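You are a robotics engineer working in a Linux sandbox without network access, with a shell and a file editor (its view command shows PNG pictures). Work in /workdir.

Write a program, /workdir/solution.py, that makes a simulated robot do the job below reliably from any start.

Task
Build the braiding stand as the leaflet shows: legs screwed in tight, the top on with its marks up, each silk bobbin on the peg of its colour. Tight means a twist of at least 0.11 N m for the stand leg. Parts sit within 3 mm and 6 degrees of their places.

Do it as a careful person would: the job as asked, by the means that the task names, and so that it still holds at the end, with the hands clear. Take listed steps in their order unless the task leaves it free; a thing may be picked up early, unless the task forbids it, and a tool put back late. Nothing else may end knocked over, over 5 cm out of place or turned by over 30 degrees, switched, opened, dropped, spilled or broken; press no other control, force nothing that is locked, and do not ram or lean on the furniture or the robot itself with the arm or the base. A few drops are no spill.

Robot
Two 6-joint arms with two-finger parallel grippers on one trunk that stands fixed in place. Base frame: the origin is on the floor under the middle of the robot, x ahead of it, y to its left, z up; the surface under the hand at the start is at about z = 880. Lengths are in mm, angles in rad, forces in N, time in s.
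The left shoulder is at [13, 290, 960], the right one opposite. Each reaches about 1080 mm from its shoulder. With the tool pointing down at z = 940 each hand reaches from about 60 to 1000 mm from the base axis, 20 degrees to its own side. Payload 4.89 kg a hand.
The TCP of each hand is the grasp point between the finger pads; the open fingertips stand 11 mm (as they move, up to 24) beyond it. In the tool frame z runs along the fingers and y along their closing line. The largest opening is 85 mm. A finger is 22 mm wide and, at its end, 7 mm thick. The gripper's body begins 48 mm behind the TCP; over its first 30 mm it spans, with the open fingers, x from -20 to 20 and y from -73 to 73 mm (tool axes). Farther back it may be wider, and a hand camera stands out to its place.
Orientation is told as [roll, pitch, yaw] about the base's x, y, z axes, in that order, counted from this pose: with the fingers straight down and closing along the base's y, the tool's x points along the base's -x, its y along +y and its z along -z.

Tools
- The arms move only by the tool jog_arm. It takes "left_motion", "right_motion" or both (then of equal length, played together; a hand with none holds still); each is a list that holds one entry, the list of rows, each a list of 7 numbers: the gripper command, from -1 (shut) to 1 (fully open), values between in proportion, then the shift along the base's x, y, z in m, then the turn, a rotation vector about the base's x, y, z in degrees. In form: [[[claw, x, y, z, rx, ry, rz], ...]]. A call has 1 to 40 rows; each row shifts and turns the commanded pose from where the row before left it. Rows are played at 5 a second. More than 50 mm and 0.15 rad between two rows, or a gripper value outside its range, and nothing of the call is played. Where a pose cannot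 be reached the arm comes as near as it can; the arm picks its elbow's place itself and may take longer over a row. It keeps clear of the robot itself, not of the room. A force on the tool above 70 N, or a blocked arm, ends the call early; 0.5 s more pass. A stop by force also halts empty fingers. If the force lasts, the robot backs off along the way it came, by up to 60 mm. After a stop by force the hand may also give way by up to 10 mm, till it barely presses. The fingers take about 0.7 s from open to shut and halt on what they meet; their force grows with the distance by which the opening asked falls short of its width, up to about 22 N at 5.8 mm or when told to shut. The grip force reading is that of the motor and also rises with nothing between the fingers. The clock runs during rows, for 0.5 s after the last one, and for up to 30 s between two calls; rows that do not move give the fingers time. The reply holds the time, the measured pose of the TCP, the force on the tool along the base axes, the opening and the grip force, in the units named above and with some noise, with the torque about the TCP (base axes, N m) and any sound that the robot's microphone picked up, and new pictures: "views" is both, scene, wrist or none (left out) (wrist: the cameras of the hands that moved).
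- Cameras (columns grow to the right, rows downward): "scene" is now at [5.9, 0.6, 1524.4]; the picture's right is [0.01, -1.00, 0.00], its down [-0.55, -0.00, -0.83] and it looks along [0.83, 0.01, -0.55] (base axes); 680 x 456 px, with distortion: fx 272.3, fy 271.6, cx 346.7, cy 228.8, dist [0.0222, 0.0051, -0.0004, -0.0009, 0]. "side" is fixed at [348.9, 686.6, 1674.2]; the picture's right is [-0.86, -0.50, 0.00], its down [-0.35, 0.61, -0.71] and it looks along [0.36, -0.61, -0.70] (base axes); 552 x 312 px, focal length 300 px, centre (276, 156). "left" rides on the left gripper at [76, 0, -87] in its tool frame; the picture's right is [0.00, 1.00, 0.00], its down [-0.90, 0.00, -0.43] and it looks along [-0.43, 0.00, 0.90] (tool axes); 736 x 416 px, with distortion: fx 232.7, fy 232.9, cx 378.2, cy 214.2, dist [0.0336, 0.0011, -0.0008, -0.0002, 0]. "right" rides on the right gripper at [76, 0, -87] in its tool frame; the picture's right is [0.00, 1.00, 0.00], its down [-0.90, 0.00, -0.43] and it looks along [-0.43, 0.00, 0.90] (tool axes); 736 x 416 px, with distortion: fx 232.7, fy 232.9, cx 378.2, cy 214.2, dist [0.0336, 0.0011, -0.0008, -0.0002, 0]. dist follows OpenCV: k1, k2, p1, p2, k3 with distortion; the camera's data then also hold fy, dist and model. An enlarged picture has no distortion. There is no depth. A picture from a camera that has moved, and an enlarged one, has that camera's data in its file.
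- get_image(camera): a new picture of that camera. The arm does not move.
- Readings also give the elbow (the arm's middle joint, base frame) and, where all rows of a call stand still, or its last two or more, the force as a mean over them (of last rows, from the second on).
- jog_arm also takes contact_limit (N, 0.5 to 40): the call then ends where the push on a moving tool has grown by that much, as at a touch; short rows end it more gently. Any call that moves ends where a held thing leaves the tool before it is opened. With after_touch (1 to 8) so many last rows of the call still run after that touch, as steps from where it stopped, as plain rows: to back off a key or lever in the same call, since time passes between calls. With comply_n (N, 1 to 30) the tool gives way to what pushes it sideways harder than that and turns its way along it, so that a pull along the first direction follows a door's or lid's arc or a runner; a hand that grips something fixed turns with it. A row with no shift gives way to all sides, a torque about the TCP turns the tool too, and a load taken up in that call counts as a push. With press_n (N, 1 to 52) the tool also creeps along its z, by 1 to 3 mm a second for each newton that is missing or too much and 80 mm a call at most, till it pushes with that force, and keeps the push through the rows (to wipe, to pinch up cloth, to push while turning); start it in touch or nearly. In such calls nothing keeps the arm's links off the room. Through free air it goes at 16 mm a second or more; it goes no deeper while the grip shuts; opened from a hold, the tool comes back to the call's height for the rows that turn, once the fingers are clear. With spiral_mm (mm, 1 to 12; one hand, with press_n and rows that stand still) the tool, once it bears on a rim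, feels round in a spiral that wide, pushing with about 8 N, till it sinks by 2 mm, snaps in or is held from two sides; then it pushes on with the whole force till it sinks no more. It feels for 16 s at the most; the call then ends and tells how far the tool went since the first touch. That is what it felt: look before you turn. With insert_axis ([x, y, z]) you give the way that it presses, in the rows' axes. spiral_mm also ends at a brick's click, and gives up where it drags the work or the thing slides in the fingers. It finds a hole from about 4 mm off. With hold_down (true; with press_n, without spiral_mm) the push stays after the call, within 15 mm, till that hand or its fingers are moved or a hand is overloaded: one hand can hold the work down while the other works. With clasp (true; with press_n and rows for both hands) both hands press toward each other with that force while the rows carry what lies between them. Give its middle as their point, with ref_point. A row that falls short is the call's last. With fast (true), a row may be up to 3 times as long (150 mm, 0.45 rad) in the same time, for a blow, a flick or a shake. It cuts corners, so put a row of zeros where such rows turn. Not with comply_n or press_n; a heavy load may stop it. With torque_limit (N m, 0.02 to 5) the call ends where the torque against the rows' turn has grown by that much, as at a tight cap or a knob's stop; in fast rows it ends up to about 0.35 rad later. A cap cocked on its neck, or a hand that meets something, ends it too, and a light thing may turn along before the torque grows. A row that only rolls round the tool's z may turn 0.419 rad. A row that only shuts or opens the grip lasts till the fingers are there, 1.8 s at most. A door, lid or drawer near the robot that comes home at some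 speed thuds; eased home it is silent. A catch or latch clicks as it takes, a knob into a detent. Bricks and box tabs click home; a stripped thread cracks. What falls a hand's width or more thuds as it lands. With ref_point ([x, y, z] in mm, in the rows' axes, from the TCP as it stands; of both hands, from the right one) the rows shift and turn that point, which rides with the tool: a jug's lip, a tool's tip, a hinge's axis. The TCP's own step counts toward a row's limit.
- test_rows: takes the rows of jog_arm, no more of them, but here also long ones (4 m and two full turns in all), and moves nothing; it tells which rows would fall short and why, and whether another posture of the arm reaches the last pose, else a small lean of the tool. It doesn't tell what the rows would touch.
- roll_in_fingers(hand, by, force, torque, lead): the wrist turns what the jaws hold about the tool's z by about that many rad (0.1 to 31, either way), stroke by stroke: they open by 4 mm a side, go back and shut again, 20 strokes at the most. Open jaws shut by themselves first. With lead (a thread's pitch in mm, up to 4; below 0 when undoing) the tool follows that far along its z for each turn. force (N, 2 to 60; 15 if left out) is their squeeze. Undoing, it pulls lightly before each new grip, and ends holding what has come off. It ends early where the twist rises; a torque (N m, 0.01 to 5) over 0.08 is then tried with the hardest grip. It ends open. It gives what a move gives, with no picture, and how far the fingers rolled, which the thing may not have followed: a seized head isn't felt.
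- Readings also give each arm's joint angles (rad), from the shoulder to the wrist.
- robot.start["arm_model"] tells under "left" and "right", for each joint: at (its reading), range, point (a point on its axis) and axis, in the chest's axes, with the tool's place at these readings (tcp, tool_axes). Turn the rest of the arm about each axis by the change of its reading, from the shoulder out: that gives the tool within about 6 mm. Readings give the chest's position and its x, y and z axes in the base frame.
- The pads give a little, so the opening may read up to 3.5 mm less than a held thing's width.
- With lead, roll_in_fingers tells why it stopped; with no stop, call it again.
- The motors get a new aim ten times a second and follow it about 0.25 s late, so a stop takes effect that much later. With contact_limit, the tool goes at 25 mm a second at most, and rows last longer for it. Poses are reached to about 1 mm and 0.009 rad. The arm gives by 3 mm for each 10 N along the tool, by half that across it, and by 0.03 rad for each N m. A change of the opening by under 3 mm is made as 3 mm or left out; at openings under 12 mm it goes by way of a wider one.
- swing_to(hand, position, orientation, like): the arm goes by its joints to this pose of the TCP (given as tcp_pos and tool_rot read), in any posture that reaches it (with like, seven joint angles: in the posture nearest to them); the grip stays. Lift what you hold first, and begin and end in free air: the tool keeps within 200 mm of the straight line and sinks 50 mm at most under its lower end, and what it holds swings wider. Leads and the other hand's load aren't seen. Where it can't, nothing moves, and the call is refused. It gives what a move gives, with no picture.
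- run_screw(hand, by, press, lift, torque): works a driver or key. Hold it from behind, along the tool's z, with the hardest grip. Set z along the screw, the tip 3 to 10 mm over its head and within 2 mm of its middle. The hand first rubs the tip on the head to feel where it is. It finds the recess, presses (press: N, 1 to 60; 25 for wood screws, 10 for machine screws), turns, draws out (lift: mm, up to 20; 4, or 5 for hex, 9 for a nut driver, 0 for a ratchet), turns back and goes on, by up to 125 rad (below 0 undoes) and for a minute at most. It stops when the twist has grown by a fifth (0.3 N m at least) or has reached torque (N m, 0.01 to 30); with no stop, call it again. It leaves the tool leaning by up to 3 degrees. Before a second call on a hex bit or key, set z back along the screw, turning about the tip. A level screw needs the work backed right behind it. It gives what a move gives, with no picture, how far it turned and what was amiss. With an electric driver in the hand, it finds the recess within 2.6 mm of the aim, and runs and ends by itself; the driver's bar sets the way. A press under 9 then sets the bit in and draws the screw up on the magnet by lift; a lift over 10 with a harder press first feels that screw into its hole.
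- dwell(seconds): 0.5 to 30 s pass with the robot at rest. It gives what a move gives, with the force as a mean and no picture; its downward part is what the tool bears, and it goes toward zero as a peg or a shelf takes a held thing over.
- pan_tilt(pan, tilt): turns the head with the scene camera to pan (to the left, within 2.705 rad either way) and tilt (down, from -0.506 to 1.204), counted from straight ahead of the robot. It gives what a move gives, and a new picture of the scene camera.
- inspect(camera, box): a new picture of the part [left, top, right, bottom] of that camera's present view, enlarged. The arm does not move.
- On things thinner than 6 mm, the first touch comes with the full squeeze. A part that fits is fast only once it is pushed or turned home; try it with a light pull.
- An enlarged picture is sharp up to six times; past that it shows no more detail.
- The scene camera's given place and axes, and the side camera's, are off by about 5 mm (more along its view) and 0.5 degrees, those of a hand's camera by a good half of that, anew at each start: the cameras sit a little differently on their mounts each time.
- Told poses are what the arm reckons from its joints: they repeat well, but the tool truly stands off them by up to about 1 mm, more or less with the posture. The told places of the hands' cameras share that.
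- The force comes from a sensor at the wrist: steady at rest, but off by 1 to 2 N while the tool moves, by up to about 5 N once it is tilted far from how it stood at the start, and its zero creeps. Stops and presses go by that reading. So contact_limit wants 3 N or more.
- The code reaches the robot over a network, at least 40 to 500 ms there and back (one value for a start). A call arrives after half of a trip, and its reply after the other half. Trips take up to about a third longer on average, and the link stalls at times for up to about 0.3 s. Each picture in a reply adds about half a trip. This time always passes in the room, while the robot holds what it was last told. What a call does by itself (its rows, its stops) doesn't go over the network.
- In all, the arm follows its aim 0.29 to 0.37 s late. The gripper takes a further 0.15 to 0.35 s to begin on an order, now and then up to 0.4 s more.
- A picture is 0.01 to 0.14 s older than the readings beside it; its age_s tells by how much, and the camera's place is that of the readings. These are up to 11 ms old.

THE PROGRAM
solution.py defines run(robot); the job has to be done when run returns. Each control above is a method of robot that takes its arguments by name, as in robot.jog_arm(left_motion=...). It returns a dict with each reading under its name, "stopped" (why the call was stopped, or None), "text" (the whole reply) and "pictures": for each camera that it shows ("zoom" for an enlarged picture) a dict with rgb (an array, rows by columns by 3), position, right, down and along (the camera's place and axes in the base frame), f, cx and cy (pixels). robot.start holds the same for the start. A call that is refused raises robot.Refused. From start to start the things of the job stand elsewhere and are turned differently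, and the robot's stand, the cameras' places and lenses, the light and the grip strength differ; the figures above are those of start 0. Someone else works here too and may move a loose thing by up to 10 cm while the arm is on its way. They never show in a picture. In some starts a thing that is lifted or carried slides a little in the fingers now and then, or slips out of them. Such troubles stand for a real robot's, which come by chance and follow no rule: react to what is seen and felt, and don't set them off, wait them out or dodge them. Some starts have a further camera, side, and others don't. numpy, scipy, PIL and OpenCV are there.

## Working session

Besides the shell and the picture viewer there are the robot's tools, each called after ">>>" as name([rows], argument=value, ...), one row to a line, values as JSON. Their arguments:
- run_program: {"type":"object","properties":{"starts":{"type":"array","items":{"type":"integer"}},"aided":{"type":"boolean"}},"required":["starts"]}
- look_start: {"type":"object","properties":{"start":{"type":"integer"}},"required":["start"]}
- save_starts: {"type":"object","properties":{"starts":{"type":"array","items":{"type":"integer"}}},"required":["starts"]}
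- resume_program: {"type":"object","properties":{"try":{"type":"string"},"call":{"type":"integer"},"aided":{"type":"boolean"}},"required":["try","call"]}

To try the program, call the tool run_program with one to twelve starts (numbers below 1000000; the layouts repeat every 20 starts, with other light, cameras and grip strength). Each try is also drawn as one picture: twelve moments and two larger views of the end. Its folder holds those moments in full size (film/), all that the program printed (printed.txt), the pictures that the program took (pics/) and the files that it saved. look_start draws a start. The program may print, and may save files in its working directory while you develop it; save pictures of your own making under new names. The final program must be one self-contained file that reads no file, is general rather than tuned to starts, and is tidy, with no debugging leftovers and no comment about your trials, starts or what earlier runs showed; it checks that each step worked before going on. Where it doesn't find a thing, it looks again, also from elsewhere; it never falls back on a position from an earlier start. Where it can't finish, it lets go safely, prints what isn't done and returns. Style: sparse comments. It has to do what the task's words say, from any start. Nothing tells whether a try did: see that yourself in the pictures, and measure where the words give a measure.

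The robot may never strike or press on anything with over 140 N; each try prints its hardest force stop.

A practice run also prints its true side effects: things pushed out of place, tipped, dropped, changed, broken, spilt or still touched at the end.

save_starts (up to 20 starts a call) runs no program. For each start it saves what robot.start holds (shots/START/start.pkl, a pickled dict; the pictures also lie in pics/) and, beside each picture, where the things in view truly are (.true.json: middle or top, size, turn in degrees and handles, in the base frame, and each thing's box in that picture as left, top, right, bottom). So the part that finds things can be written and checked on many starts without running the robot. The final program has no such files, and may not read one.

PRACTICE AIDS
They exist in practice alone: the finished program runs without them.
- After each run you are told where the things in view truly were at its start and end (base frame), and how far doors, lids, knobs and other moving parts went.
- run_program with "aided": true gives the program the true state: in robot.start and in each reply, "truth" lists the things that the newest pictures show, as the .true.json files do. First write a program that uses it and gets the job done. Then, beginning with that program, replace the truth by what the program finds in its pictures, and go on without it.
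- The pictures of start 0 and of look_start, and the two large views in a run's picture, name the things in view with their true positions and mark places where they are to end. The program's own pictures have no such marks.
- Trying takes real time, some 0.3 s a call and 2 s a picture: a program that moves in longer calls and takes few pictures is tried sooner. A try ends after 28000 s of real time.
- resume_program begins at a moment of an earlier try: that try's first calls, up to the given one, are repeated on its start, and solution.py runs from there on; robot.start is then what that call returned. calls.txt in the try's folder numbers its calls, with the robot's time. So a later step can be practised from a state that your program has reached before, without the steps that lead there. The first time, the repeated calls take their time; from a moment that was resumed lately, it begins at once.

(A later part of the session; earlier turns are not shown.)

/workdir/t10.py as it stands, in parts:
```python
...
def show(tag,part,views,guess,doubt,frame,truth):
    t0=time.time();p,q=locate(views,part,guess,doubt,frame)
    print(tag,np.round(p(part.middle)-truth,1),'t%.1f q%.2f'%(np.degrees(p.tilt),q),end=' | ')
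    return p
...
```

View /workdir/runs/010_start5/film.png

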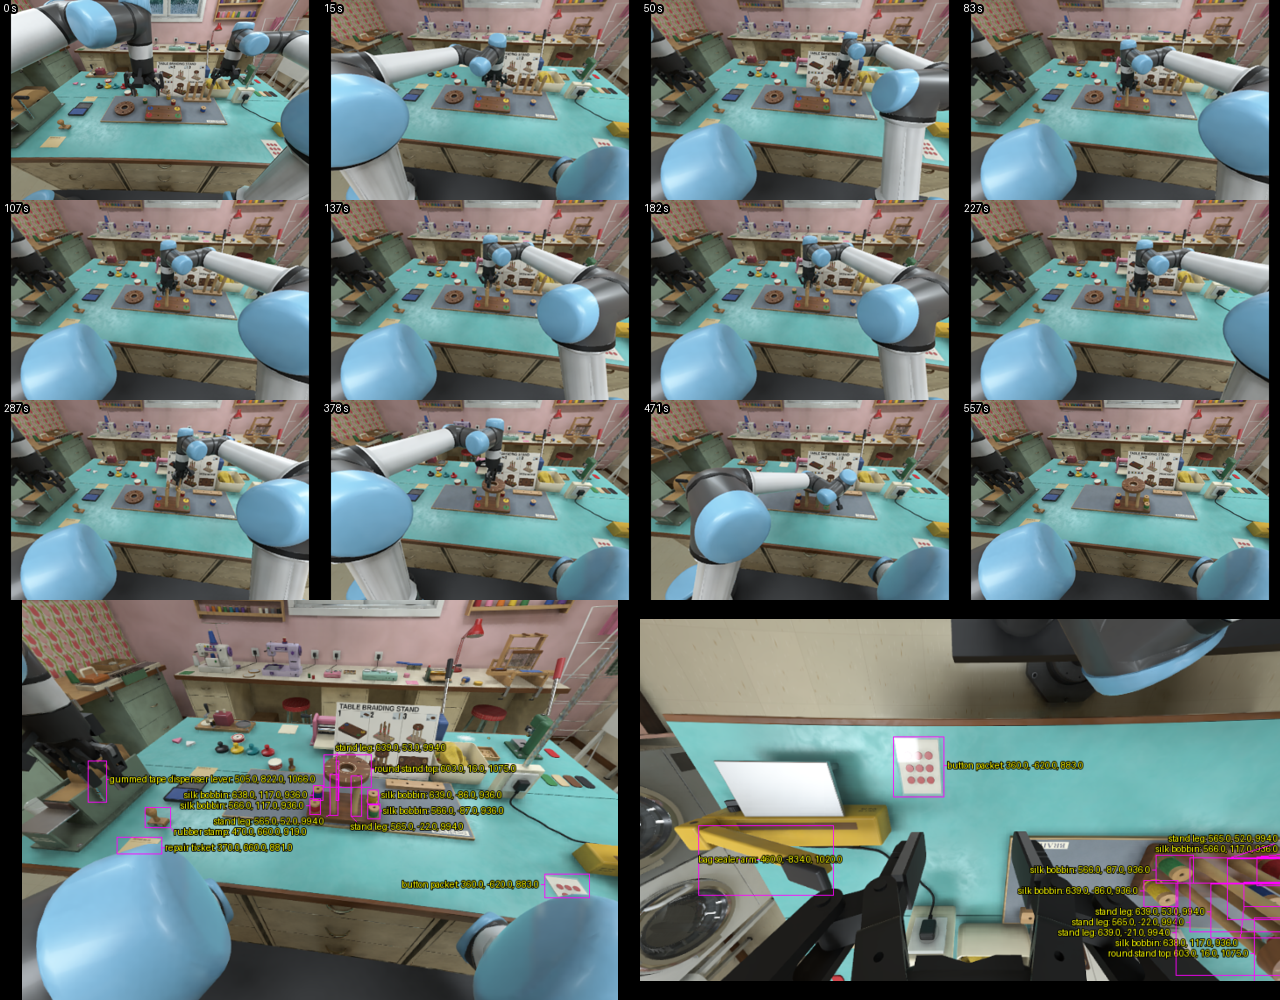

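```bash
cd /workdir; cat > show.sh <<'E'
# show.sh run from to : log without search noise
awk -v a=${2:-0} -v b=${3:-9999} '$1>=a && $1<=b' runs/$1/out.txt | cut -c1-${W:-170}
E
sh show.sh 010_start0 20 400 | grep -v ' jog ' | awk '!($3=="locate" && $0 ~ / 0\.[0-4][0-9] moved/)' | head -90
```

```text
  20   43.0       locate base 0.93 moved 7.3 [608.2  14.4 914.6] tilt 0.0 yaw 0.1 ERR [ 6.2 -0.6 -2.4] (tilt 0 yaw -90.0)
  20   43.0       locate base 0.93 moved 7.3 [603.   18.9 911.1] tilt 0.0 yaw 0.1 ERR [ 1.   3.9 -5.9] (tilt 0 yaw -90.0)
  20   43.0       locate base 0.95 moved 7.1 [605.8  12.1 913.5] tilt 0.0 yaw 0.2 ERR [ 3.8 -2.9 -3.5] (tilt 0 yaw -90.0)
  20   43.0    mount [ 1.97 -2.82 -5.88  0.02 -0.1  -0.04] [602.1  15.8 917.3] tilt 0.0 yaw 0.1 ERR [0.1 0.8 0.3] (tilt 0 yaw -90.0)
  20   43.0       locate board 0.71 moved 1.4 [670.1  15.2 892.1] tilt 0.0 yaw 0.3
  20   43.0       locate leaflet 0.74 moved 7.9 [ 833.2 -126.3  880.4] tilt 0.0 yaw 0.1
  20   43.0       locate top 0.94 moved 1.8 [704.5 360.9 900.2] tilt 0.0 yaw -34.1 ERR [ 0.5  1.9 -0.8] (tilt 0 yaw -34.0)
  20   43.0       locate red bobbin 0.87 moved 1.0 [782.6 -11.7 912.7] tilt 0.0 yaw -0.0 ERR [-0.4  1.3  0.7] (tilt 0 yaw -179.0)
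  20   43.0       locate blue bobbin 0.92 moved 1.0 [ 640.1 -278.1  912.9] tilt 0.0 yaw -0.0 ERR [0.1 0.9 0.9] (tilt 0 yaw -85.0)
  20   43.0       locate yellow bobbin 0.86 moved 1.0 [ 786.6 -109.6  912.9] tilt 0.0 yaw 0.0 ERR [-0.4  1.4  0.9] (tilt 0 yaw -89.0)
  20   43.0       locate green bobbin 0.81 moved 0.7 [745.4 104.3 911.8] tilt 0.0 yaw 0.0 ERR [ 0.4  1.3 -0.2] (tilt 0 yaw -61.0)
  20   43.0 FIT_LEG [-37.  37.   0.]
  20   43.0   PICK leg
  21   47.2   SIGHT right leg
  22   47.2       locate leg 0.74 moved 0.7 [ 770.5 -174.7  987.7] tilt 0.2 yaw 0.3 ERR [ 0.5  0.3 -0.3] (tilt 0 yaw -90.0)
  24   52.2       locate leg 0.78 moved 0.5 [ 770.5 -174.7  988.2] tilt 0.2 yaw 0.3 ERR [0.5 0.3 0.2] (tilt 0 yaw -90.0)
  25   54.1    picked right lean 0 grip [  0.25  -0.4  124.21]
  26   55.6   SIGHT_LOAD right
  27   55.6       locate leg 0.78 moved 0.9 [ 771.2 -174.1 1018.2] tilt 0.6 yaw 0.2 ERR [ 0.2 -0.1  0.2] (tilt 1 yaw -90.0)
  27   55.6    grip [ -0.2   -0.34 124.15] [-0.    0.01 -1.  ]
  27   55.6   SET_DOWN right base
  28   59.0   SIGHT_LOAD right
  29   59.0       locate leg 0.90 moved 0.2 [ 564.7   53.2 1030.1] tilt 0.7 yaw 60.3 ERR [-0.3  1.2  0.1] (tilt 0 yaw -30.0)
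  29   59.0    grip [ -0.06  -0.46 124.  ] [-0.    0.01 -1.  ]
  30   59.0   SIGHT_BASE right
  30   59.0       locate base 0.91 moved 0.2 [602.2  15.9 917.1] tilt 0.0 yaw 0.1 ERR [0.2 0.9 0.1] (tilt 0 yaw -90.0)
  31   62.6   SCREW right leg [-37.  37.   0.]
  48  115.1   LET_GO right leg
  52  118.2   SIGHT_BASE right
  52  118.2       locate base 0.90 moved 0.3 [602.1  16.2 917.2] tilt 0.0 yaw 0.2 ERR [0.1 1.2 0.2] (tilt 0 yaw -90.0)
  52  118.2       locate leg 0.85 moved 0.1 [565.2  52.8 994.3] tilt 0.1 yaw 0.1 ERR [0.2 0.8 0.3] (tilt 0 yaw -24.0)
  52  118.2 FIT_LEG [37. 37.  0.]
  52  118.2   PICK leg
  53  121.9   SIGHT right leg
  54  121.9       locate leg 0.70 moved 1.0 [ 770.4 -234.8  988. ] tilt 0.2 yaw 0.3 ERR [0.4 0.2 0. ] (tilt 0 yaw -90.0)
  56  126.6       locate leg 0.76 moved 0.4 [ 770.8 -234.9  988. ] tilt 0.3 yaw 0.3 ERR [0.8 0.1 0. ] (tilt 0 yaw -90.0)
  57  128.7    picked right lean 0 grip [  0.14   0.84 124.98]
  58  130.3   SIGHT_LOAD right
  59  130.3       locate leg 0.73 moved 0.4 [ 770.7 -234.9 1018. ] tilt 0.7 yaw 0.3 ERR [ 0.7  0.1 -0. ] (tilt 0 yaw -90.0)
  59  130.3    grip [ -0.11   0.66 124.85] [-0. -0. -1.]
  59  130.3   SET_DOWN right base
  60  134.0   SIGHT_LOAD right
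  61  134.0       locate leg 0.89 moved 0.3 [ 638.9   53.9 1029.7] tilt 1.1 yaw 75.3 ERR [-0.1  0.9  0.7] (tilt 0 yaw -15.0)
  61  134.0    grip [  0.07   0.51 124.63] [-0. -0. -1.]
  62  134.0   SIGHT_BASE right
  62  134.0       locate base 0.94 moved 0.3 [601.8  16.2 917.4] tilt 0.0 yaw 0.2 ERR [-0.2  1.2  0.4] (tilt 0 yaw -90.0)
  63  137.7   SCREW right leg [37. 37.  0.]
  80  191.8   LET_GO right leg
  84  194.9   SIGHT_BASE right
  84  194.9       locate base 0.88 moved 0.6 [602.3  15.9 917.4] tilt 0.0 yaw 0.3 ERR [ 0.3 -0.1  0.4] (tilt 0 yaw -90.0)
  84  194.9       locate leg 0.91 moved 0.8 [639.   52.7 994.8] tilt 0.1 yaw 0.2 ERR [ 0.  -0.3  0.8] (tilt 0 yaw -8.0)
  84  194.9 FIT_LEG [-37. -37.   0.]
  84  194.9   PICK leg
  85  198.6   SIGHT right leg
  86  198.6       locate leg 0.70 moved 1.3 [ 770.4 -295.   987.6] tilt 0.2 yaw 0.3 ERR [ 0.4  0.  -0.4] (tilt 0 yaw -90.0)
  88  203.6       locate leg 0.74 moved 0.7 [ 770.8 -295.   988.3] tilt 0.3 yaw 0.3 ERR [0.8 0.  0.3] (tilt 0 yaw -90.0)
  89  205.6    picked right lean 0 grip [  0.5   -0.01 124.23]
  90  207.2   SIGHT_LOAD right
  91  207.2       locate leg 0.71 moved 0.3 [ 771.  -295.  1017.7] tilt 1.0 yaw 0.2 ERR [ 1.   0.  -0.3] (tilt 0 yaw -90.0)
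  91  207.2    grip [  0.3   -0.2  124.34] [-0.    0.01 -1.  ]
  91  207.2   SET_DOWN right base
  92  210.9   SIGHT_LOAD right
  93  210.9       locate leg 0.88 moved 0.4 [ 565.   -20.7 1029.9] tilt 1.3 yaw 75.4 ERR [ 0.   1.3 -0.1] (tilt 0 yaw -15.0)
  93  210.9    grip [  0.47  -0.33 124.05] [-0.    0.01 -1.  ]
  94  210.9   SIGHT_BASE right
  94  210.9       locate base 0.91 moved 0.9 [601.8  16.6 917.1] tilt 0.0 yaw 0.3 ERR [-0.2  0.6  0.1] (tilt 0 yaw -90.0)
  95  214.5   SCREW right leg [-37. -37.   0.]
 348  596.3   LET_GO right leg
 352  599.4   SIGHT_BASE right
 352  599.4       locate base 0.89 moved 0.9 [601.   16.7 916.9] tilt 0.0 yaw 0.2 ERR [-1.   0.7 -0.1] (tilt 0 yaw -90.0)
 352  599.4       locate leg 0.86 moved 0.9 [564.2 -20.3 994.3] tilt 0.1 yaw 0.3 ERR [-0.8  0.7  0.3] (tilt 0 yaw -15.0)
 352  599.4 FIT_LEG [ 37. -37.   0.]
 352  599.4   PICK leg
 353  603.4   SIGHT right leg
 354  603.4       locate leg 0.74 moved 1.6 [ 770.1 -354.4  988.1] tilt 0.1 yaw 0.3 ERR [0.1 0.6 0.1] (tilt 0 yaw -90.0)
 356  608.4       locate leg 0.78 moved 0.4 [ 770.3 -354.1  988.3] tilt 0.3 yaw 0.3 ERR [0.3 0.9 0.3] (tilt 0 yaw -90.0)
 357  610.4    picked right lean 0 grip [  0.95   0.54 124.61]
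 358  612.0   SIGHT_LOAD right
 359  612.0       locate leg 0.75 moved 0.4 [ 770.  -354.  1018.5] tilt 0.2 yaw 0.2 ERR [1.  1.  0.5] (tilt 0 yaw -90.0)
 359  612.0    grip [  0.54   0.08 124.81] [-0.  0. -1.]
 359  612.0   SET_DOWN right base
 360  615.8   SIGHT_LOAD right
 361  615.8       locate leg 0.89 moved 0.2 [ 638.1  -19.7 1028.8] tilt 0.0 yaw 30.1 ERR [ 0.1  0.3 -0.2] (tilt 0 yaw -60.0)
 361  615.8    grip [  0.75   0.06 124.74] [-0.  0. -1.]
 362  615.8   SIGHT_BASE right
 362  615.8       locate base 0.91 moved 0.6 [601.4  16.7 917.3] tilt 0.0 yaw 0.2 ERR [-0.6  0.7  0.3] (tilt 0 yaw -90.0)
 363  619.4   SCREW right leg [ 37. -37.   0.]
 380  674.8   LET_GO right leg
 384  678.1   SIGHT_BASE right
 384  678.1       locate base 0.84 moved 0.5 [601.7  16.9 917.5] tilt 0.0 yaw 0.2 ERR [-0.3  0.9  0.5] (tilt 0 yaw -90.0)
```

```bash
cd /workdir; sh show.sh 010_start5 31 52; sh show.sh 010_start5 208 224 | grep jog;  sh show.sh 010_start5 160 166 | grep jog; cat > tm.py <<'E'
import pickle,sys
def load(run):
    f=open(f'runs/{run}/log.pkl','rb');L=[]
    while True:
        try: L.append(pickle.load(f))
        except EOFError: return L
if __name__=='__main__':
    L=load(sys.argv[1]);c=0
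    for a,b in zip(L,L[1:]):
        k=b['reply'].get('clock',c)
        print('%d%s %.0f/%.1f'%(b['n'],b['name'][0],b['at']-a['at'],k-c),end='; ');c=k
E
python3 tm.py 010_start5
```

```text
  31   60.7     jog r 10 [ 564.4   52.  1046.8] q0.30 F [ 0.  -0.1  0.1] Tz 0.0 w 23.2 stopped in row 10 (right hand): the force on the tool changed by as much as was ask
  31   60.7   SCREW right leg [-37.  37.   0.]
  32   65.4     jog r 20 [ 565.4   52.5 1046.1] q2.96 F [-2.7 -1.   3. ] Tz 0.02 w 23.2  
  33   67.4     jog r 2 [ 565.4   52.5 1046.1] q2.96 F [ 0.1 -0.5 -0.7] Tz -0.01 w 32.8  
  34   71.4     jog r 16 [ 566.    52.5 1046.9] q-2.95 F [-0.4  0.3 -0.3] Tz -0.01 w 32.8  
  35   73.1     jog r 2 [ 566.    52.6 1047.1] q-2.95 F [-0.8  0.9 -0.3] Tz -0.01 w 23.6  
  36   77.5     jog r 16 [ 565.7   52.9 1045.9] q2.95 F [-0.1  1.6  3.6] Tz 0.02 w 23.6  
  37   79.5     jog r 2 [ 565.8   53.  1045.8] q2.95 F [ 0.1 -0.1 -0.6] Tz 0.01 w 33.1  
  38   83.5     jog r 16 [ 565.9   52.6 1045.4] q-2.95 F [-0.1  0.2 -0.9] Tz -0.01 w 33.1  
  39   85.2     jog r 2 [ 565.8   52.7 1045.5] q-2.95 F [-0.6  0.6 -0.4] Tz 0.0 w 23.9  
  40   89.3     jog r 16 [ 565.4   52.6 1044.4] q2.95 F [-0.3  0.   3.5] Tz 0.01 w 23.9  
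  41   91.2     jog r 2 [ 565.4   52.6 1044.4] q2.96 F [-0.1  0.1 -0.4] Tz -0.02 w 33.7  
  42   95.2     jog r 16 [ 565.5   52.2 1044.1] q-2.95 F [ 0.   0.3 -1.2] Tz -0.01 w 33.7  
  43   97.1     jog r 2 [ 565.5   52.3 1044.2] q-2.95 F [-1.2  1.3 -1.1] Tz 0.01 w 23.6  
  44  101.1     jog r 16 [ 565.1   52.6 1042.8] q2.95 F [-0.2 -0.5  4.1] Tz 0.02 w 23.6  
  45  103.0     jog r 2 [ 565.1   52.6 1042.8] q2.95 F [ 0.  -0.2 -0.6] Tz -0.01 w 33.1  
  46  107.0     jog r 16 [ 565.3   52.7 1042.8] q-2.96 F [ 0.1 -0.2 -0.9] Tz 0.0 w 33.1  
  47  108.5     jog r 2 [ 565.3   52.6 1042.8] q-2.95 F [ 0.2 -0.3 -1.1] Tz -0.01 w 23.6  
  48  114.9     jog r 39 [ 564.8   52.8 1042. ] q1.70 F [-0.5 -0.3 -1. ] Tz -0.19 w 23.2 stopped in row 28 (right hand): the torque grew by the amount asked; the commande
  48  114.9   LET_GO right leg
  49  116.5     jog r 2 [ 564.8   52.8 1042. ] q1.69 F [-0.2 -0.1 -1.2] Tz -0.01 w 43.9  
  50  118.0     jog r 4 [ 564.8   52.5 1120.2] q1.69 F [ 0.3  0.3 -1.3] Tz -0.01 w 43.9  
  52  118.0   SIGHT_BASE right
  52  118.0       locate base 0.91 moved 0.5 [602.1  15.2 918.3] tilt 0.0 yaw -0.2 ERR [0.1 0.2 1.3] (tilt 0 yaw -90.0)
  52  118.0       locate leg 0.86 moved 0.3 [565.1  52.4 995.3] tilt 0.2 yaw -0.3 ERR [0.1 0.4 1.3] (tilt 0 yaw -22.0)
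  52  118.0 FIT_LEG [37. 37.  0.]
  52  118.0   PICK leg
 208  463.0     jog l 23 [562.8 -88.  996.2] q1.22 F [ 0.2 -1.  -0.4] Tz 0.05 w 35.3  
 211  466.1     jog l 13 [564.3 -88.4 971.6] q1.22 F [ 0.3 -0.8 -0.1] Tz 0.03 w 35.3 stopped in row 8 (left hand): the force on the tool changed by as much as was asked; 
 212  467.2     jog l 2 [563.4 -88.6 996.6] q1.23 F [ 0.1 -1.2 -0.5] Tz 0.05 w 35.3  
 213  468.2     jog l 1 [563.3 -88.6 996.4] q1.23 F [ 0.4 -1.1 -0.5] Tz 0.06 w 35.3  
 216  471.4     jog l 14 [563.6 -88.1 971. ] q1.22 F [ 0.1 -1.1 -0.4] Tz 0.07 w 35.3 stopped in row 9 (left hand): the force on the tool changed by as much as was asked; 
 217  472.6     jog l 2 [563.7 -88.4 996.4] q1.22 F [ 0.6 -1.  -0.6] Tz 0.04 w 35.3  
 218  473.5     jog l 1 [563.6 -88.3 996.2] q1.22 F [ 0.4 -0.9 -0.6] Tz 0.04 w 35.3  
 221  478.3     jog l 14 [562.9 -88.8 949. ] q1.22 F [ 0.1 -0.9  1.3] Tz 0.06 w 34.4 stopped in row 14 (left hand): the force on the tool changed by as much as was asked;
 222  479.9     jog l 2 [563.8 -88.6 948.8] q1.22 F [ 0.2 -0.8  0.5] Tz 0.04 w 54.4  
 223  481.2     jog l 3 [563.5 -89.3 999.6] q1.22 F [ 0.4 -1.2  0.6] Tz 0.06 w 54.4  
 160  367.7     jog l 15 [ 675.7  -61.7 1132.4] q-1.35 F [ 0.8  0.8 -2.2] Tz 0.02 w 54.4  
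 162  370.1     jog l 6 [ 557.2   27.6 1130.1] q-1.39 F [ 0.3  0.2 -1.9] Tz 0.02 w 54.4  
 164  373.6     jog l 12 [ 558.1   28.6 1092.6] q-1.42 F [-0.4  1.4  4.8] Tz 0.03 w 54.4  
 165  376.0     jog l 2 [ 558.    28.6 1092.7] q-1.42 F [ 0.5  0.8 -0.1] Tz 0.01 w 72.7  
 166  377.4     jog l 2 [ 557.8   28.7 1127.8] q-1.42 F [ 0.6  0.4 -0.4] Tz 0.0 w 72.7  
1j 11/2.7; 2j 9/2.4; 3p 10/1.2; 4g 4/0.0; 5i 5/0.0; 6i 3/0.0; 7i 3/0.0; 8j 34/9.0; 9i 4/0.0; 10j 17/4.1; 11i 2/0.0; 12j 19/4.8; 13i 4/0.0; 14j 17/4.1; 15j 15/3.8; 16i 4/0.0; 17j 16/4.0; 18i 2/0.0; 19j 20/4.8; 20i 4/0.0; 21j 20/4.3; 22i 2/0.0; 23j 19/4.7; 24i 4/0.0; 25j 20/2.2; 26j 14/1.6; 27i 3/0.0; 28j 21/3.3; 29i 4/0.0; 30i 4/0.0; 31j 30/3.7; 32j 83/4.7; 33j 24/2.0; 34j 18/4.0; 35j 19/1.7; 36j 79/4.4; 37j 22/2.0; 38j 18/4.0; 39j 19/1.7; 40j 67/4.1; 41j 20/1.9; 42j 17/4.0; 43j 21/1.9; 44j 72/4.0; 45j 22/1.9; 46j 18/4.0; 47j 19/1.5; 48j 117/6.4; 49j 16/1.6; 50j 8/1.5; 51i 3/0.0; 52i 3/0.0; 53j 13/3.8; 54i 4/0.0; 55j 21/4.7; 56i 3/0.0; 57j 9/1.8; 58j 10/1.5; 59i 2/0.0; 60j 22/3.8; 61i 3/0.0; 62i 4/0.0; 63j 26/3.6; 64j 82/4.9; 65j 13/1.6; 66j 17/3.9; 67j 18/1.8; 68j 63/3.9; 69j 15/1.6; 70j 17/3.9; 71j 21/1.8; 72j 70/3.9; 73j 20/2.0; 74j 17/3.9; 75j 17/1.6; 76j 63/3.9; 77j 22/2.0; 78j 18/3.9; 79j 19/1.6; 80j 104/6.4; 81j 16/1.7; 82j 8/1.6; 83i 2/0.0; 84i 3/0.0; 85j 15/3.6; 86i 3/0.0; 87j 22/4.9; 88i 4/0.0; 89j 17/2.1; 90j 12/1.5; 91i 3/0.0; 92j 28/4.2; 93i 3/0.0; 94i 3/0.0; 95j 7/1.7; 96i 3/0.0; 97i 4/0.0; 98j 26/3.5; 99j 84/5.4; 100j 13/1.5; 101j 18/4.0; 102j 15/1.5; 103j 65/4.0; 104j 19/2.0; 105j 18/3.9; 106j 17/1.8; 107j 64/3.9; 108j 21/2.0; 109j 18/3.9; 110j 16/1.6; 111j 65/3.9; 112j 19/2.0; 113j 20/3.9; 114j 17/1.6; 115j 101/6.4; 116j 12/1.5; 117j 7/1.6; 118i 3/0.0; 119i 3/0.0; 120j 17/4.0; 121i 2/0.0; 122j 21/4.7;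 123i 2/0.0; 124j 17/2.1; 125j 13/1.5; 126i 3/0.0; 127j 24/3.8; 128i 4/0.0; 129i 4/0.0; 130j 31/3.7; 131j 86/5.3; 132j 17/1.8; 133j 19/3.7; 134j 17/1.8; 135j 62/3.9; 136j 19/2.0; 137j 19/3.9; 138j 17/1.8; 139j 62/3.9; 140j 21/2.2; 141j 19/4.1; 142j 16/1.7; 143j 62/4.0; 144j 19/1.9; 145j 18/4.0; 146j 16/1.7; 147j 101/6.4; 148j 13/1.7; 149j 7/1.6; 150i 2/0.0; 151i 3/0.0; 152j 21/4.5; 153j 14/3.0; 154i 2/0.0; 155j 15/3.3; 156i 3/0.0; 157j 24/2.5; 158j 16/1.7; 159i 2/0.0; 160j 34/4.5; 161i 2/0.0; 162j 17/2.4; 163i 2/0.0; 164j 33/3.5; 165j 25/2.4; 166j 7/1.4; 167i 2/0.0; 168i 3/0.0; 169j 22/5.2; 170j 15/3.3; 171i 2/0.0; 172j 17/3.7; 173i 2/0.0; 174j 19/2.0; 175j 15/1.8; 176i 2/0.0; 177j 43/6.7; 178i 3/0.0; 179i 3/0.0; 180j 37/4.3; 181j 16/2.0; 182j 5/1.3; 183i 2/0.0; 184i 3/0.0; 185j 34/7.2; 186i 2/0.0; 187j 21/3.7; 188i 2/0.0; 189j 26/2.4; 190j 17/1.8; 191i 4/0.0; 192j 52/6.7; 193i 3/0.0; 194i 4/0.0; 195j 34/4.2; 196j 17/2.0; 197j 6/1.3; 198i 3/0.0; 199i 4/0.0; 200j 27/6.5; 201j 26/4.2; 202i 4/0.0; 203j 28/4.6; 204i 2/0.0; 205j 19/2.0; 206j 17/1.8; 207i 2/0.0; 208j 52/6.9; 209i 3/0.0; 210i 4/0.0; 211j 22/3.1; 212j 10/1.1; 213j 5/1.0; 214i 2/0.0; 215i 4/0.0; 216j 20/3.2; 217j 10/1.2; 218j 6/0.9; 219i 3/0.0; 220i 4/0.0; 221j 41/4.8; 222j 11/1.6; 223j 6/1.3; 224i 2/0.0; 225i 3/0.0; 226j 24/6.0; 227j 22/4.6; 228i 2/0.0; 229j 12/3.7; 230i 2/0.0; 231j 25/2.6; 232j 15/2.1; 233d 8/1.6; 234j 8/1.8; 235j 18/4.2; 236i 2/0.0; 237i 3/0.0; 238i 3/0.0; 239i 3/0.0; 240i 3/0.0; 241i 3/0.0; 242i 3/0.0; 243i 3/0.0; 244i 2/0.0; 245i 2/0.0; 246i 3/0.0; 247j 16/7.8; 248g 2/0.0; 249j 16/4.0; 250j 16/4.0; 251g 2/0.0; 252j 17/3.9; 253j 13/3.1; 254g 2/0.0; 255j 16/4.0; 256i 2/0.0; 257j 15/3.7; 258i 2/0.0; 259j 16/2.0; 260j 15/1.8; 261i 2/0.0; 262j 20/2.7; 263i 2/0.0; 264i 4/0.0; 265j 25/4.1; 266j 19/2.3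; 267j 5/1.4; 268i 2/0.0; 269i 3/0.0; 270j 15/4.4; 271i 3/0.0; 
```

```bash
cd /workdir; W=230 sh show.sh 010_start0 95 135 | grep -E 'jog|REF'; W=200 sh show.sh 010_start0 336 349 | grep -E 'jog|REF'; python3 - <<'E'
from tm import *
L=load('010_start0')
for l in L:
    if l['n'] in (96,100,104): print(l['n'],l['reply']['stopped'],l['reply']['right_torque'],l['reply']['right_grip_force'])
E
```

```text
  95  214.5     jog r 10 [ 564.9  -21.8 1045.3] q0.19 F [-0.6 -0.2  0.6] Tz 0.01 w 24.0 stopped in row 10 (right hand): the force on the tool changed by as much as was asked; the 
  96  219.5     jog r 21 [ 564.3  -21.5 1044.8] q2.96 F [-3.6 -6.6  4. ] Tz 0.03 w 24.0  
  97  221.5     jog r 2 [ 564.2  -21.7 1044.8] q2.96 F [-0.5 -0.9  0.5] Tz 0.01 w 32.6  
  98  225.4     jog r 16 [ 565.3  -20.3 1045.7] q-2.95 F [-0.6 -0.5 -0.2] Tz 0.0 w 32.6  
  99  227.2     jog r 2 [ 565.4  -20.9 1045.9] q-2.95 F [-0.2 -2.4  0.1] Tz 0.01 w 23.7  
 100  231.2     jog r 16 [ 565.2  -20.2 1044.5] q2.96 F [-0.4 -0.9  2.6] Tz 0.04 w 23.7  
 101  232.9     jog r 2 [ 565.2  -20.1 1043.3] q2.96 F [-0.7 -0.3  0.4] Tz 0.01 w 33.6  
 102  236.9     jog r 16 [ 565.3  -20.  1044.6] q-2.95 F [-0.5 -0.1 -0.2] Tz -0.01 w 33.6  
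 103  238.4     jog r 2 [ 565.4  -20.3 1044.7] q-2.95 F [ 0.  -1.1  0.5] Tz 0.01 w 23.0  
 104  242.4     jog r 16 [ 564.9  -20.2 1043.7] q2.94 F [-0.5 -1.1  3.9] Tz 0.02 w 23.0  
 105  244.4     jog r 2 [ 564.9  -20.3 1043.7] q2.94 F [-0.5  0.   0.1] Tz 0.01 w 33.3  
 106  248.4     jog r 16 [ 564.9  -20.3 1043.7] q-2.95 F [-0.5 -0.5 -0.1] Tz 0.01 w 33.3  
 107  250.0     jog r 2 [ 564.9  -20.4 1043.7] q-2.95 F [ 0.  -1.5  0. ] Tz 0.0 w 24.0  
 108  254.0     jog r 16 [ 564.7  -20.1 1042.5] q2.95 F [-0.5 -1.2  4. ] Tz 0.02 w 24.0  
 109  255.8     jog r 2 [ 564.7  -20.2 1042.5] q2.95 F [-0.1 -0.4  0.3] Tz -0.01 w 32.6  
 110  259.7     jog r 16 [ 564.8  -20.2 1041.9] q-2.95 F [-0.4 -0.3  0.3] Tz 0.0 w 32.6  
 111  261.3     jog r 2 [ 564.9  -20.3 1041.9] q-2.95 F [-0.1 -1.1  0.4] Tz 0.01 w 24.0  
 112  267.5     jog r 39 [ 564.3  -20.  1040.8] q1.59 F [-1.   0.   0.1] Tz -0.14 w 24.0 stopped in row 27 (right hand): the torque grew by the amount asked; the commanded pose is 
 113  269.2     jog r 2 [ 564.3  -19.9 1040.7] q1.58 F [-0.1 -0.2 -0.3] Tz 0.0 w 32.6  
 114  271.0     jog r 5 [ 565.6  -20.9 1041. ] q-0.06 F [-0.1  0.1  0. ] Tz -0.01 w 32.6  
 115  272.7     jog r 2 [ 565.4  -20.4 1041.2] q-0.06 F [-1.5  1.8  0.4] Tz 0.02 w 23.7  
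 116  274.0     jog r 29 [ 565.4  -20.4 1041.1] q-0.02 F [-0.7  0.  -0.3] Tz -0.1 w 23.0 stopped in row 3 (right hand): the torque grew by the amount asked; the commanded pose is  
 117  275.6     jog r 2 [ 565.3  -20.5 1041. ] q-0.02 F [-0.7 -0.7 -0.2] Tz 0.0 w 33.3  
 118  276.7     jog r 2 [ 565.3  -20.5 1041. ] q-0.05 F [-0.5 -0.6  0. ] Tz 0.01 w 33.3  
 119  278.3     jog r 2 [ 565.3  -20.5 1041. ] q-0.06 F [-0.7  0.1  0.4] Tz 0.01 w 23.0  
 120  279.5     jog r 29 [ 565.2  -20.5 1040.8] q-0.04 F [-0.5 -0.2  0.3] Tz -0.14 w 23.0 stopped in row 3 (right hand): the torque grew by the amount asked; the commanded pose is  
 121  281.1     jog r 2 [ 565.3  -20.5 1040.8] q-0.04 F [-0.5 -0.5  0.2] Tz 0.01 w 33.3  
 122  282.2     jog r 2 [ 565.3  -20.5 1040.8] q-0.05 F [-0.4 -0.1  0.1] Tz 0.0 w 33.3  
 123  283.8     jog r 2 [ 565.3  -20.5 1040.9] q-0.05 F [-0.1  0.   0. ] Tz -0.02 w 23.0  
 124  285.0     jog r 29 [ 565.3  -20.5 1040.6] q-0.02 F [-0.4 -0.3  0.1] Tz -0.11 w 23.0 stopped in row 3 (right hand): the torque grew by the amount asked; the commanded pose is  
 125  286.6     jog r 2 [ 565.3  -20.5 1040.6] q-0.02 F [-0.4 -0.2 -0.1] Tz 0.0 w 33.3  
 126  287.8     jog r 2 [ 565.3  -20.5 1041.4] q-0.06 F [-0.4 -0.5 -0.1] Tz 0.0 w 33.3  
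 127  289.5     jog r 2 [ 565.3  -20.5 1041.5] q-0.06 F [-0.4 -0.3 -0.2] Tz 0.02 w 23.0  
 128  290.8     jog r 29 [ 565.4  -20.4 1041.3] q-0.03 F [-0.7  0.   0.4] Tz -0.11 w 23.0 stopped in row 3 (right hand): the torque grew by the amount asked; the commanded pose is  
 129  292.7     jog r 2 [ 565.4  -20.4 1041.3] q-0.03 F [-0.9 -0.1 -0.1] Tz 0.0 w 33.3  
 130  293.9     jog r 2 [ 565.5  -20.4 1041.3] q-0.05 F [-0.5  0.  -0.1] Tz 0.0 w 33.3  
 131  295.4     jog r 2 [ 565.4  -20.4 1041.3] q-0.05 F [-0.7  0.   0. ] Tz 0.03 w 23.0  
 132  296.7     jog r 29 [ 565.6  -20.3 1041.1] q-0.02 F [-0.3 -0.2  0.1] Tz -0.1 w 23.0 stopped in row 3 (right hand): the torque grew by the amount asked; the commanded pose is  
 133  298.3     jog r 2 [ 565.6  -20.3 1041.1] q-0.03 F [-0.1 -0.5  0.1] Tz 0.01 w 33.3  
 134  299.4     jog r 2 [ 564.8  -20.4 1041. ] q-0.05 F [-0.2 -0.3  0.3] Tz 0.02 w 33.3  
 135  301.0     jog r 2 [ 565.   -20.6 1040.9] q-0.05 F [ 0.  -1.   0.5] Tz 0.03 w 23.0  
 336  579.4     jog r 29 [ 565.4  -20.4 1040.7] q-0.02 F [-0.7 -0.1  0.2] Tz -0.11 w 23.0 stopped in row 3 (right hand): the torque grew by the amount asked; the commanded pose is  
 337  581.1     jog r 2 [ 565.4  -20.4 1040.8] q-0.02 F [-0.4 -0.1  0.2] Tz 0.0 w 33.3  
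 338  582.3     jog r 2 [ 565.4  -20.4 1040.8] q-0.05 F [-0.9  0.4 -0.1] Tz 0.0 w 33.3  
 339  583.9     jog r 2 [ 565.4  -20.4 1040.8] q-0.05 F [-0.7  0.2  0.2] Tz 0.02 w 23.0  
 340  585.1     jog r 29 [ 565.4  -20.4 1040.7] q-0.04 F [-0.8 -0.2  0.3] Tz -0.12 w 23.0 stopped in row 3 (right hand): the torque grew by the amount asked; the commanded pose is  
 341  586.6     jog r 2 [ 565.4  -20.4 1040.7] q-0.04 F [-0.6 -0.3  0. ] Tz 0.0 w 33.3  
 342  587.8     jog r 2 [ 565.5  -20.4 1040.7] q-0.05 F [-0.6 -0.3  0.2] Tz 0.0 w 33.3  
 343  589.5     jog r 2 [ 565.4  -20.4 1040.7] q-0.05 F [-0.5 -0.4  0.5] Tz 0.02 w 23.0  
 344  590.8     jog r 29 [ 565.5  -20.4 1040.6] q-0.02 F [-0.6 -0.1  0.2] Tz -0.1 w 23.0 stopped in row 3 (right hand): the torque grew by the amount asked; the commanded pose is  
 345  592.3     jog r 2 [ 565.5  -20.4 1040.6] q-0.03 F [-0.7 -0.1 -0.3] Tz 0.02 w 33.3  
 346  593.5     jog r 2 [ 564.7  -20.5 1041.8] q-0.06 F [-1.   0.   0.5] Tz 0.0 w 33.3  
 347  595.1     jog r 2 [ 564.9  -20.5 1041.6] q-0.06 F [-0.9 -0.7 -0.1] Tz 0.01 w 23.0  
 348  596.3     jog r 29 [ 565.   -20.5 1041.4] q-0.04 F [-0.8 -0.4  0.1] Tz -0.13 w 23.0 stopped in row 3 (right hand): the torque grew by the amount asked; the commanded pose is  
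 349  597.8     jog r 2 [ 565.   -20.5 1041.4] q-0.04 F [-0.8 -0.4  0.1] Tz -0.01 w 44.2  
96 None [-0.05, 0.11, 0.03] 21.7
100 None [0.0, -0.05, 0.04] 21.9
104 None [-0.07, -0.05, 0.02] 21.8
```

```bash
cd /workdir; sh show.sh 010_start2 52 130 | awk '!($3=="locate" && $0 ~ / 0\.[0-3][0-9] moved/)' | grep -vE 'jog . (16|2) ' | head -80; sh show.sh 010_start12 20 400 | grep -E 'stopped in|SCREW|NOTE|FIND' | cut -c1-140
```

```text
  57  121.0     jog r 39 [ 564.8  203.  1041.1] q1.61 F [-0.5  0.   1. ] Tz -0.18 w 23.2 stopped in row 27 (right hand): the torque grew by the amount asked; the commande
  57  121.0   LET_GO right leg
  59  124.1     jog r 4 [ 564.8  203.3 1118. ] q1.60 F [0.1 0.3 0. ] Tz -0.01 w 44.0  
  61  124.1   SIGHT_BASE right
  61  124.1       locate base 0.88 moved 0.5 [602.6 165.1 918. ] tilt 0.0 yaw -0.3 ERR [0.6 0.1 1. ] (tilt 0 yaw -90.0)
  61  124.1       locate leg 0.82 moved 0.6 [565.7 202.3 995.3] tilt 0.2 yaw -0.2 ERR [ 0.7 -0.7  1.3] (tilt 0 yaw -7.0)
  61  124.1 FIT_LEG [37. 37.  0.]
  61  124.1   PICK leg
  62  128.1     jog r 9 [ 761.6  -72.1 1126.9] q1.18 F [-0.7  1.2  0.5] Tz -0.02 w 44.0  
  62  128.1   SIGHT right leg
  63  128.1       locate leg 0.55 moved 5.1 [764.6 -80.2 986.9] tilt 3.1 yaw -0.1 ERR [-5.4  4.8 -1.1] (tilt 0 yaw -90.0)
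  64  133.6     jog r 19 [ 759.3  -74.5 1048.8] q1.17 F [-0.5  1.   0.8] Tz -0.01 w 44.0  
  65  133.6       locate leg 0.62 moved 2.0 [765.9 -81.4 987.7] tilt 5.8 yaw 0.0 ERR [-4.1  3.6 -0.3] (tilt 0 yaw -90.0)
  66  135.2    picked right lean 32 grip [ 72.26   0.83 118.59]
  67  136.6     jog r 4 [ 759.3  -74.4 1078.5] q1.17 F [-0.3  1.5  0.2] Tz -0.05 w 23.2  
  67  136.6   SIGHT_LOAD right
  68  136.6       locate leg 0.65 moved 7.3 [ 770.4  -85.6 1020.6] tilt 2.3 yaw 0.5 ERR [ 0.4 -0.6  2.6] (tilt 0 yaw -90.0)
  68  136.6    grip [ 60.87   2.   121.83] [-0.56 -0.02 -0.83]
  68  136.6   SET_DOWN right base
  69  139.7     jog r 11 [ 622.   201.5 1087.5] q0.72 F [-1.6 -0.4 -0.3] Tz 0.04 w 23.2  
  69  139.7   SIGHT_LOAD right
  70  139.7       locate leg 0.65 moved 2.1 [ 639.6  201.3 1028.1] tilt 1.5 yaw 44.5 ERR [0.6 0.3 1.1] (tilt 2 yaw -46.0)
  70  139.7    grip [ 63.49   2.35 122.4 ] [-0.57 -0.02 -0.82]
  71  139.7   SIGHT_BASE right
  71  139.7       locate base 0.89 moved 0.8 [602.2 165.8 917.7] tilt 0.0 yaw -0.3 ERR [0.2 0.8 0.7] (tilt 0 yaw -90.0)
  72  142.7     jog r 10 [ 621.   202.7 1064.2] q0.71 F [-1.6  0.3  1.7] Tz 0.01 w 23.2 stopped in row 10 (right hand): the force on the tool changed by as much as was as
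  74  144.7     jog r 1 [ 620.8  203.9 1087.9] q0.72 F [-1.9  0.1  0.1] Tz -0.01 w 23.2  
  74  144.7   SIGHT_LOAD right
  75  144.7       locate leg 0.69 moved 1.9 [ 640.9  202.7 1028.1] tilt 2.5 yaw 44.5 ERR [1.9 0.7 0.1] (tilt 2 yaw -46.0)
  75  144.7    grip [ 59.74   1.93 125.75] [-0.54 -0.02 -0.84]
  76  144.7   SIGHT_BASE right
  76  144.7       locate base 0.89 moved 0.2 [602.2 166.  917.6] tilt 0.0 yaw -0.3 ERR [0.2 1.  0.6] (tilt 0 yaw -90.0)
  77  147.7     jog r 9 [ 623.1  202.8 1059.9] q0.71 F [ 1.4  1.1 -0.6] Tz 0.03 w 23.2 stopped in row 9 (right hand): the force on the tool changed by as much as was aske
  77  147.7   LET_GO right leg
  79  150.6     jog r 4 [ 621.3  202.8 1138.2] q0.71 F [-1.8 -0.2  0.4] Tz 0.0 w 44.0  
  79  150.6   PICK leg
  80  155.0     jog r 18 [ 328.7 -519.5 1200.7] q-0.84 F [-0.2  0.1  0. ] Tz -0.02 w 44.0  
  81  157.9     jog l 11 [ 640.6  200.9 1125.7] q-0.12 F [0.1 0.5 0.2] Tz 0.0 w 44.5  
  81  157.9   SIGHT left leg
  82  157.9       locate leg 0.88 moved 3.0 [640.3 202.5 997.2] tilt 1.5 yaw 44.8 ERR [ 1.3  0.5 -1.8] (tilt 0 yaw -46.0)
  83  162.6     jog l 19 [ 640.5  203.3 1044.4] q-0.13 F [0.8 0.8 1.3] Tz 0.0 w 44.5  
  84  162.6       locate leg 0.89 moved 0.6 [640.  203.  997.5] tilt 1.5 yaw 44.8 ERR [ 1.   1.  -1.5] (tilt 0 yaw -46.0)
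  85  164.4    picked left lean 0 grip [  0.15   0.61 124.96]
  85  164.4   SCREW left leg [37. 37.  0.]
  86  169.5     jog l 22 [ 638.3  202.7 1043.8] q-2.94 F [-0.6  3.1  3.2] Tz 0.03 w 24.1  
 102  216.4     jog l 39 [ 639.1  202.7 1041.5] q-1.60 F [1.2 0.8 0.4] Tz -0.2 w 24.1 stopped in row 27 (left hand): the torque grew by the amount asked; the commanded po
 102  216.4   LET_GO left leg
 104  219.3     jog l 4 [ 639.2  202.6 1119.4] q-1.59 F [ 0.1  0.7 -0.2] Tz -0.01 w 44.5  
 106  219.3   SIGHT_BASE left
 106  219.3       locate base 0.90 moved 1.7 [602.7 165.5 916. ] tilt 0.0 yaw -0.2 ERR [ 0.7 -0.5 -1. ] (tilt 0 yaw -90.0)
 106  219.3       locate leg 0.88 moved 1.9 [639.9 202.5 992.8] tilt 0.2 yaw -0.3 ERR [ 0.9  0.5 -1.2] (tilt 0 yaw -42.0)
 106  219.3 FIT_LEG [-37. -37.   0.]
 106  219.3   PICK leg
 107  223.8     jog l 14 [ 328.7  519.2 1199.1] q-0.84 F [0.8 0.8 0.1] Tz -0.01 w 44.5  
 108  227.3     jog r 14 [ 768.  -139.5 1115.1] q-0.84 F [-0.1  0.1  0. ] Tz 0.0 w 44.0  
 108  227.3   SIGHT right leg
 109  227.3       locate leg 0.52 moved 6.4 [ 771.5 -143.   994.3] tilt 2.0 yaw -0.1 ERR [1.5 2.  6.3] (tilt 0 yaw -90.0)
 109  227.3       locate leg 0.53 moved 9.6 [ 769.2 -146.2  996.5] tilt 0.6 yaw -0.1 ERR [-0.8 -1.2  8.5] (tilt 0 yaw -90.0)
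 110  228.6     jog r 1 [ 768.4 -147.1 1122.1] q-0.86 F [-0.6  0.4 -0.2] Tz -0.01 w 44.0  
 110  228.6   SIGHT right leg
 111  228.6       locate leg 0.70 moved 8.1 [ 770.7 -144.5  988.7] tilt 0.1 yaw -0.1 ERR [0.7 0.5 0.7] (tilt 0 yaw -90.0)
 112  229.7     jog r 1 [ 770.4 -143.5 1113.8] q-0.85 F [-0.4  0.3  0.3] Tz 0.02 w 44.0  
 112  229.7   SIGHT right leg
 113  229.7       locate leg 0.70 moved 0.5 [ 770.7 -144.6  988.1] tilt 0.0 yaw -0.1 ERR [0.7 0.4 0.1] (tilt 0 yaw -90.0)
 114  234.1     jog r 18 [ 770.2 -144.5 1035.3] q-0.85 F [-0.5  0.5  0. ] Tz 0.01 w 44.0  
 115  234.1       locate leg 0.78 moved 0.4 [ 770.8 -144.7  988.5] tilt 0.1 yaw -0.1 ERR [0.8 0.3 0.5] (tilt 0 yaw -90.0)
 116  235.9    picked right lean 0 grip [  0.26  -0.4  124.86]
 117  237.4     jog r 4 [ 770.  -144.7 1065.3] q-0.85 F [-0.2  0.5 -0.8] Tz -0.01 w 24.1  
 117  237.4   SIGHT_LOAD right
 118  237.4       locate leg 0.73 moved 0.7 [ 770.8 -144.7 1018.6] tilt 0.5 yaw -0.1 ERR [0.8 0.3 0.6] (tilt 0 yaw -90.0)
 118  237.4    grip [ -0.2    0.18 124.34] [-0. -0. -1.]
 118  237.4   SET_DOWN right base
 119  240.7     jog r 12 [ 565.   128.6 1075.3] q-0.92 F [-0.4  0.1 -0.6] Tz 0.0 w 24.1  
 119  240.7   SIGHT_LOAD right
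 120  240.7       locate leg 0.88 moved 0.3 [ 565.4  128.9 1028.6] tilt 0.9 yaw 29.8 ERR [ 0.4 -0.1  0.6] (tilt 0 yaw -60.0)
 120  240.7    grip [  0.01   0.22 124.18] [-0. -0. -1.]
 121  240.7   SIGHT_BASE right
 121  240.7       locate base 0.87 moved 1.4 [602.5 165.7 917.4] tilt 0.0 yaw -0.3 ERR [ 0.5 -0.3  0.4] (tilt 0 yaw -90.0)
 122  243.9     jog r 10 [ 564.4  129.  1046.6] q-0.92 F [-0.5  0.2  0.3] Tz 0.01 w 24.1 stopped in row 10 (right hand): the force on the tool changed by as much as was a
 122  243.9   SCREW right leg [-37. -37.   0.]
  35   73.2     jog r 10 [ 515.1   52.3 1075.3] q0.33 F [-0.3  0.1  0.4] Tz 0.0 w 23.9 stopped in row 10 (right hand): the force on the tool
  35   73.2   SCREW right leg [-37.  37.   0.]
  52  130.7     jog r 39 [ 514.9   51.4 1040.5] q1.71 F [0.2 0.2 0.6] Tz -0.19 w 23.9 stopped in row 28 (right hand): the torque grew by the
  67  158.6     jog r 10 [ 589.2   51.8 1044.9] q0.28 F [0.1 0.2 0.8] Tz 0.0 w 23.9 stopped in row 10 (right hand): the force on the tool ch
  67  158.6   SCREW right leg [37. 37.  0.]
  84  215.5     jog r 39 [ 589.    52.  1040.8] q1.69 F [0.6 0.  0.7] Tz -0.21 w 23.9 stopped in row 28 (right hand): the torque grew by the
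  99  243.9     jog r 10 [ 515.6  -21.9 1045.6] q-0.02 F [ 0.  -0.5  0.9] Tz -0.01 w 23.9 stopped in row 10 (right hand): the force on the t
  99  243.9   SCREW right leg [-37. -37.   0.]
 116  301.4     jog r 39 [ 514.7  -21.7 1040.6] q1.37 F [0.5 0.4 0.6] Tz -0.19 w 23.9 stopped in row 25 (right hand): the torque grew by the
 131  328.8     jog r 10 [ 589.1  -21.4 1045.5] q-0.09 F [0.4 0.2 0.4] Tz -0.01 w 23.9 stopped in row 10 (right hand): the force on the tool
 131  328.8   SCREW right leg [ 37. -37.   0.]
 148  386.5     jog r 40 [ 589.   -22.  1040.8] q1.36 F [0.3 0.3 0.4] Tz -0.19 w 23.9 stopped in row 28 (right hand): the torque grew by the
 152  390.3 NOTE no hand can bring the top to its place
 152  390.3 NOTE no hand can bring the top to its place
 152  390.3 NOTE no hand can bring the top to its place
```

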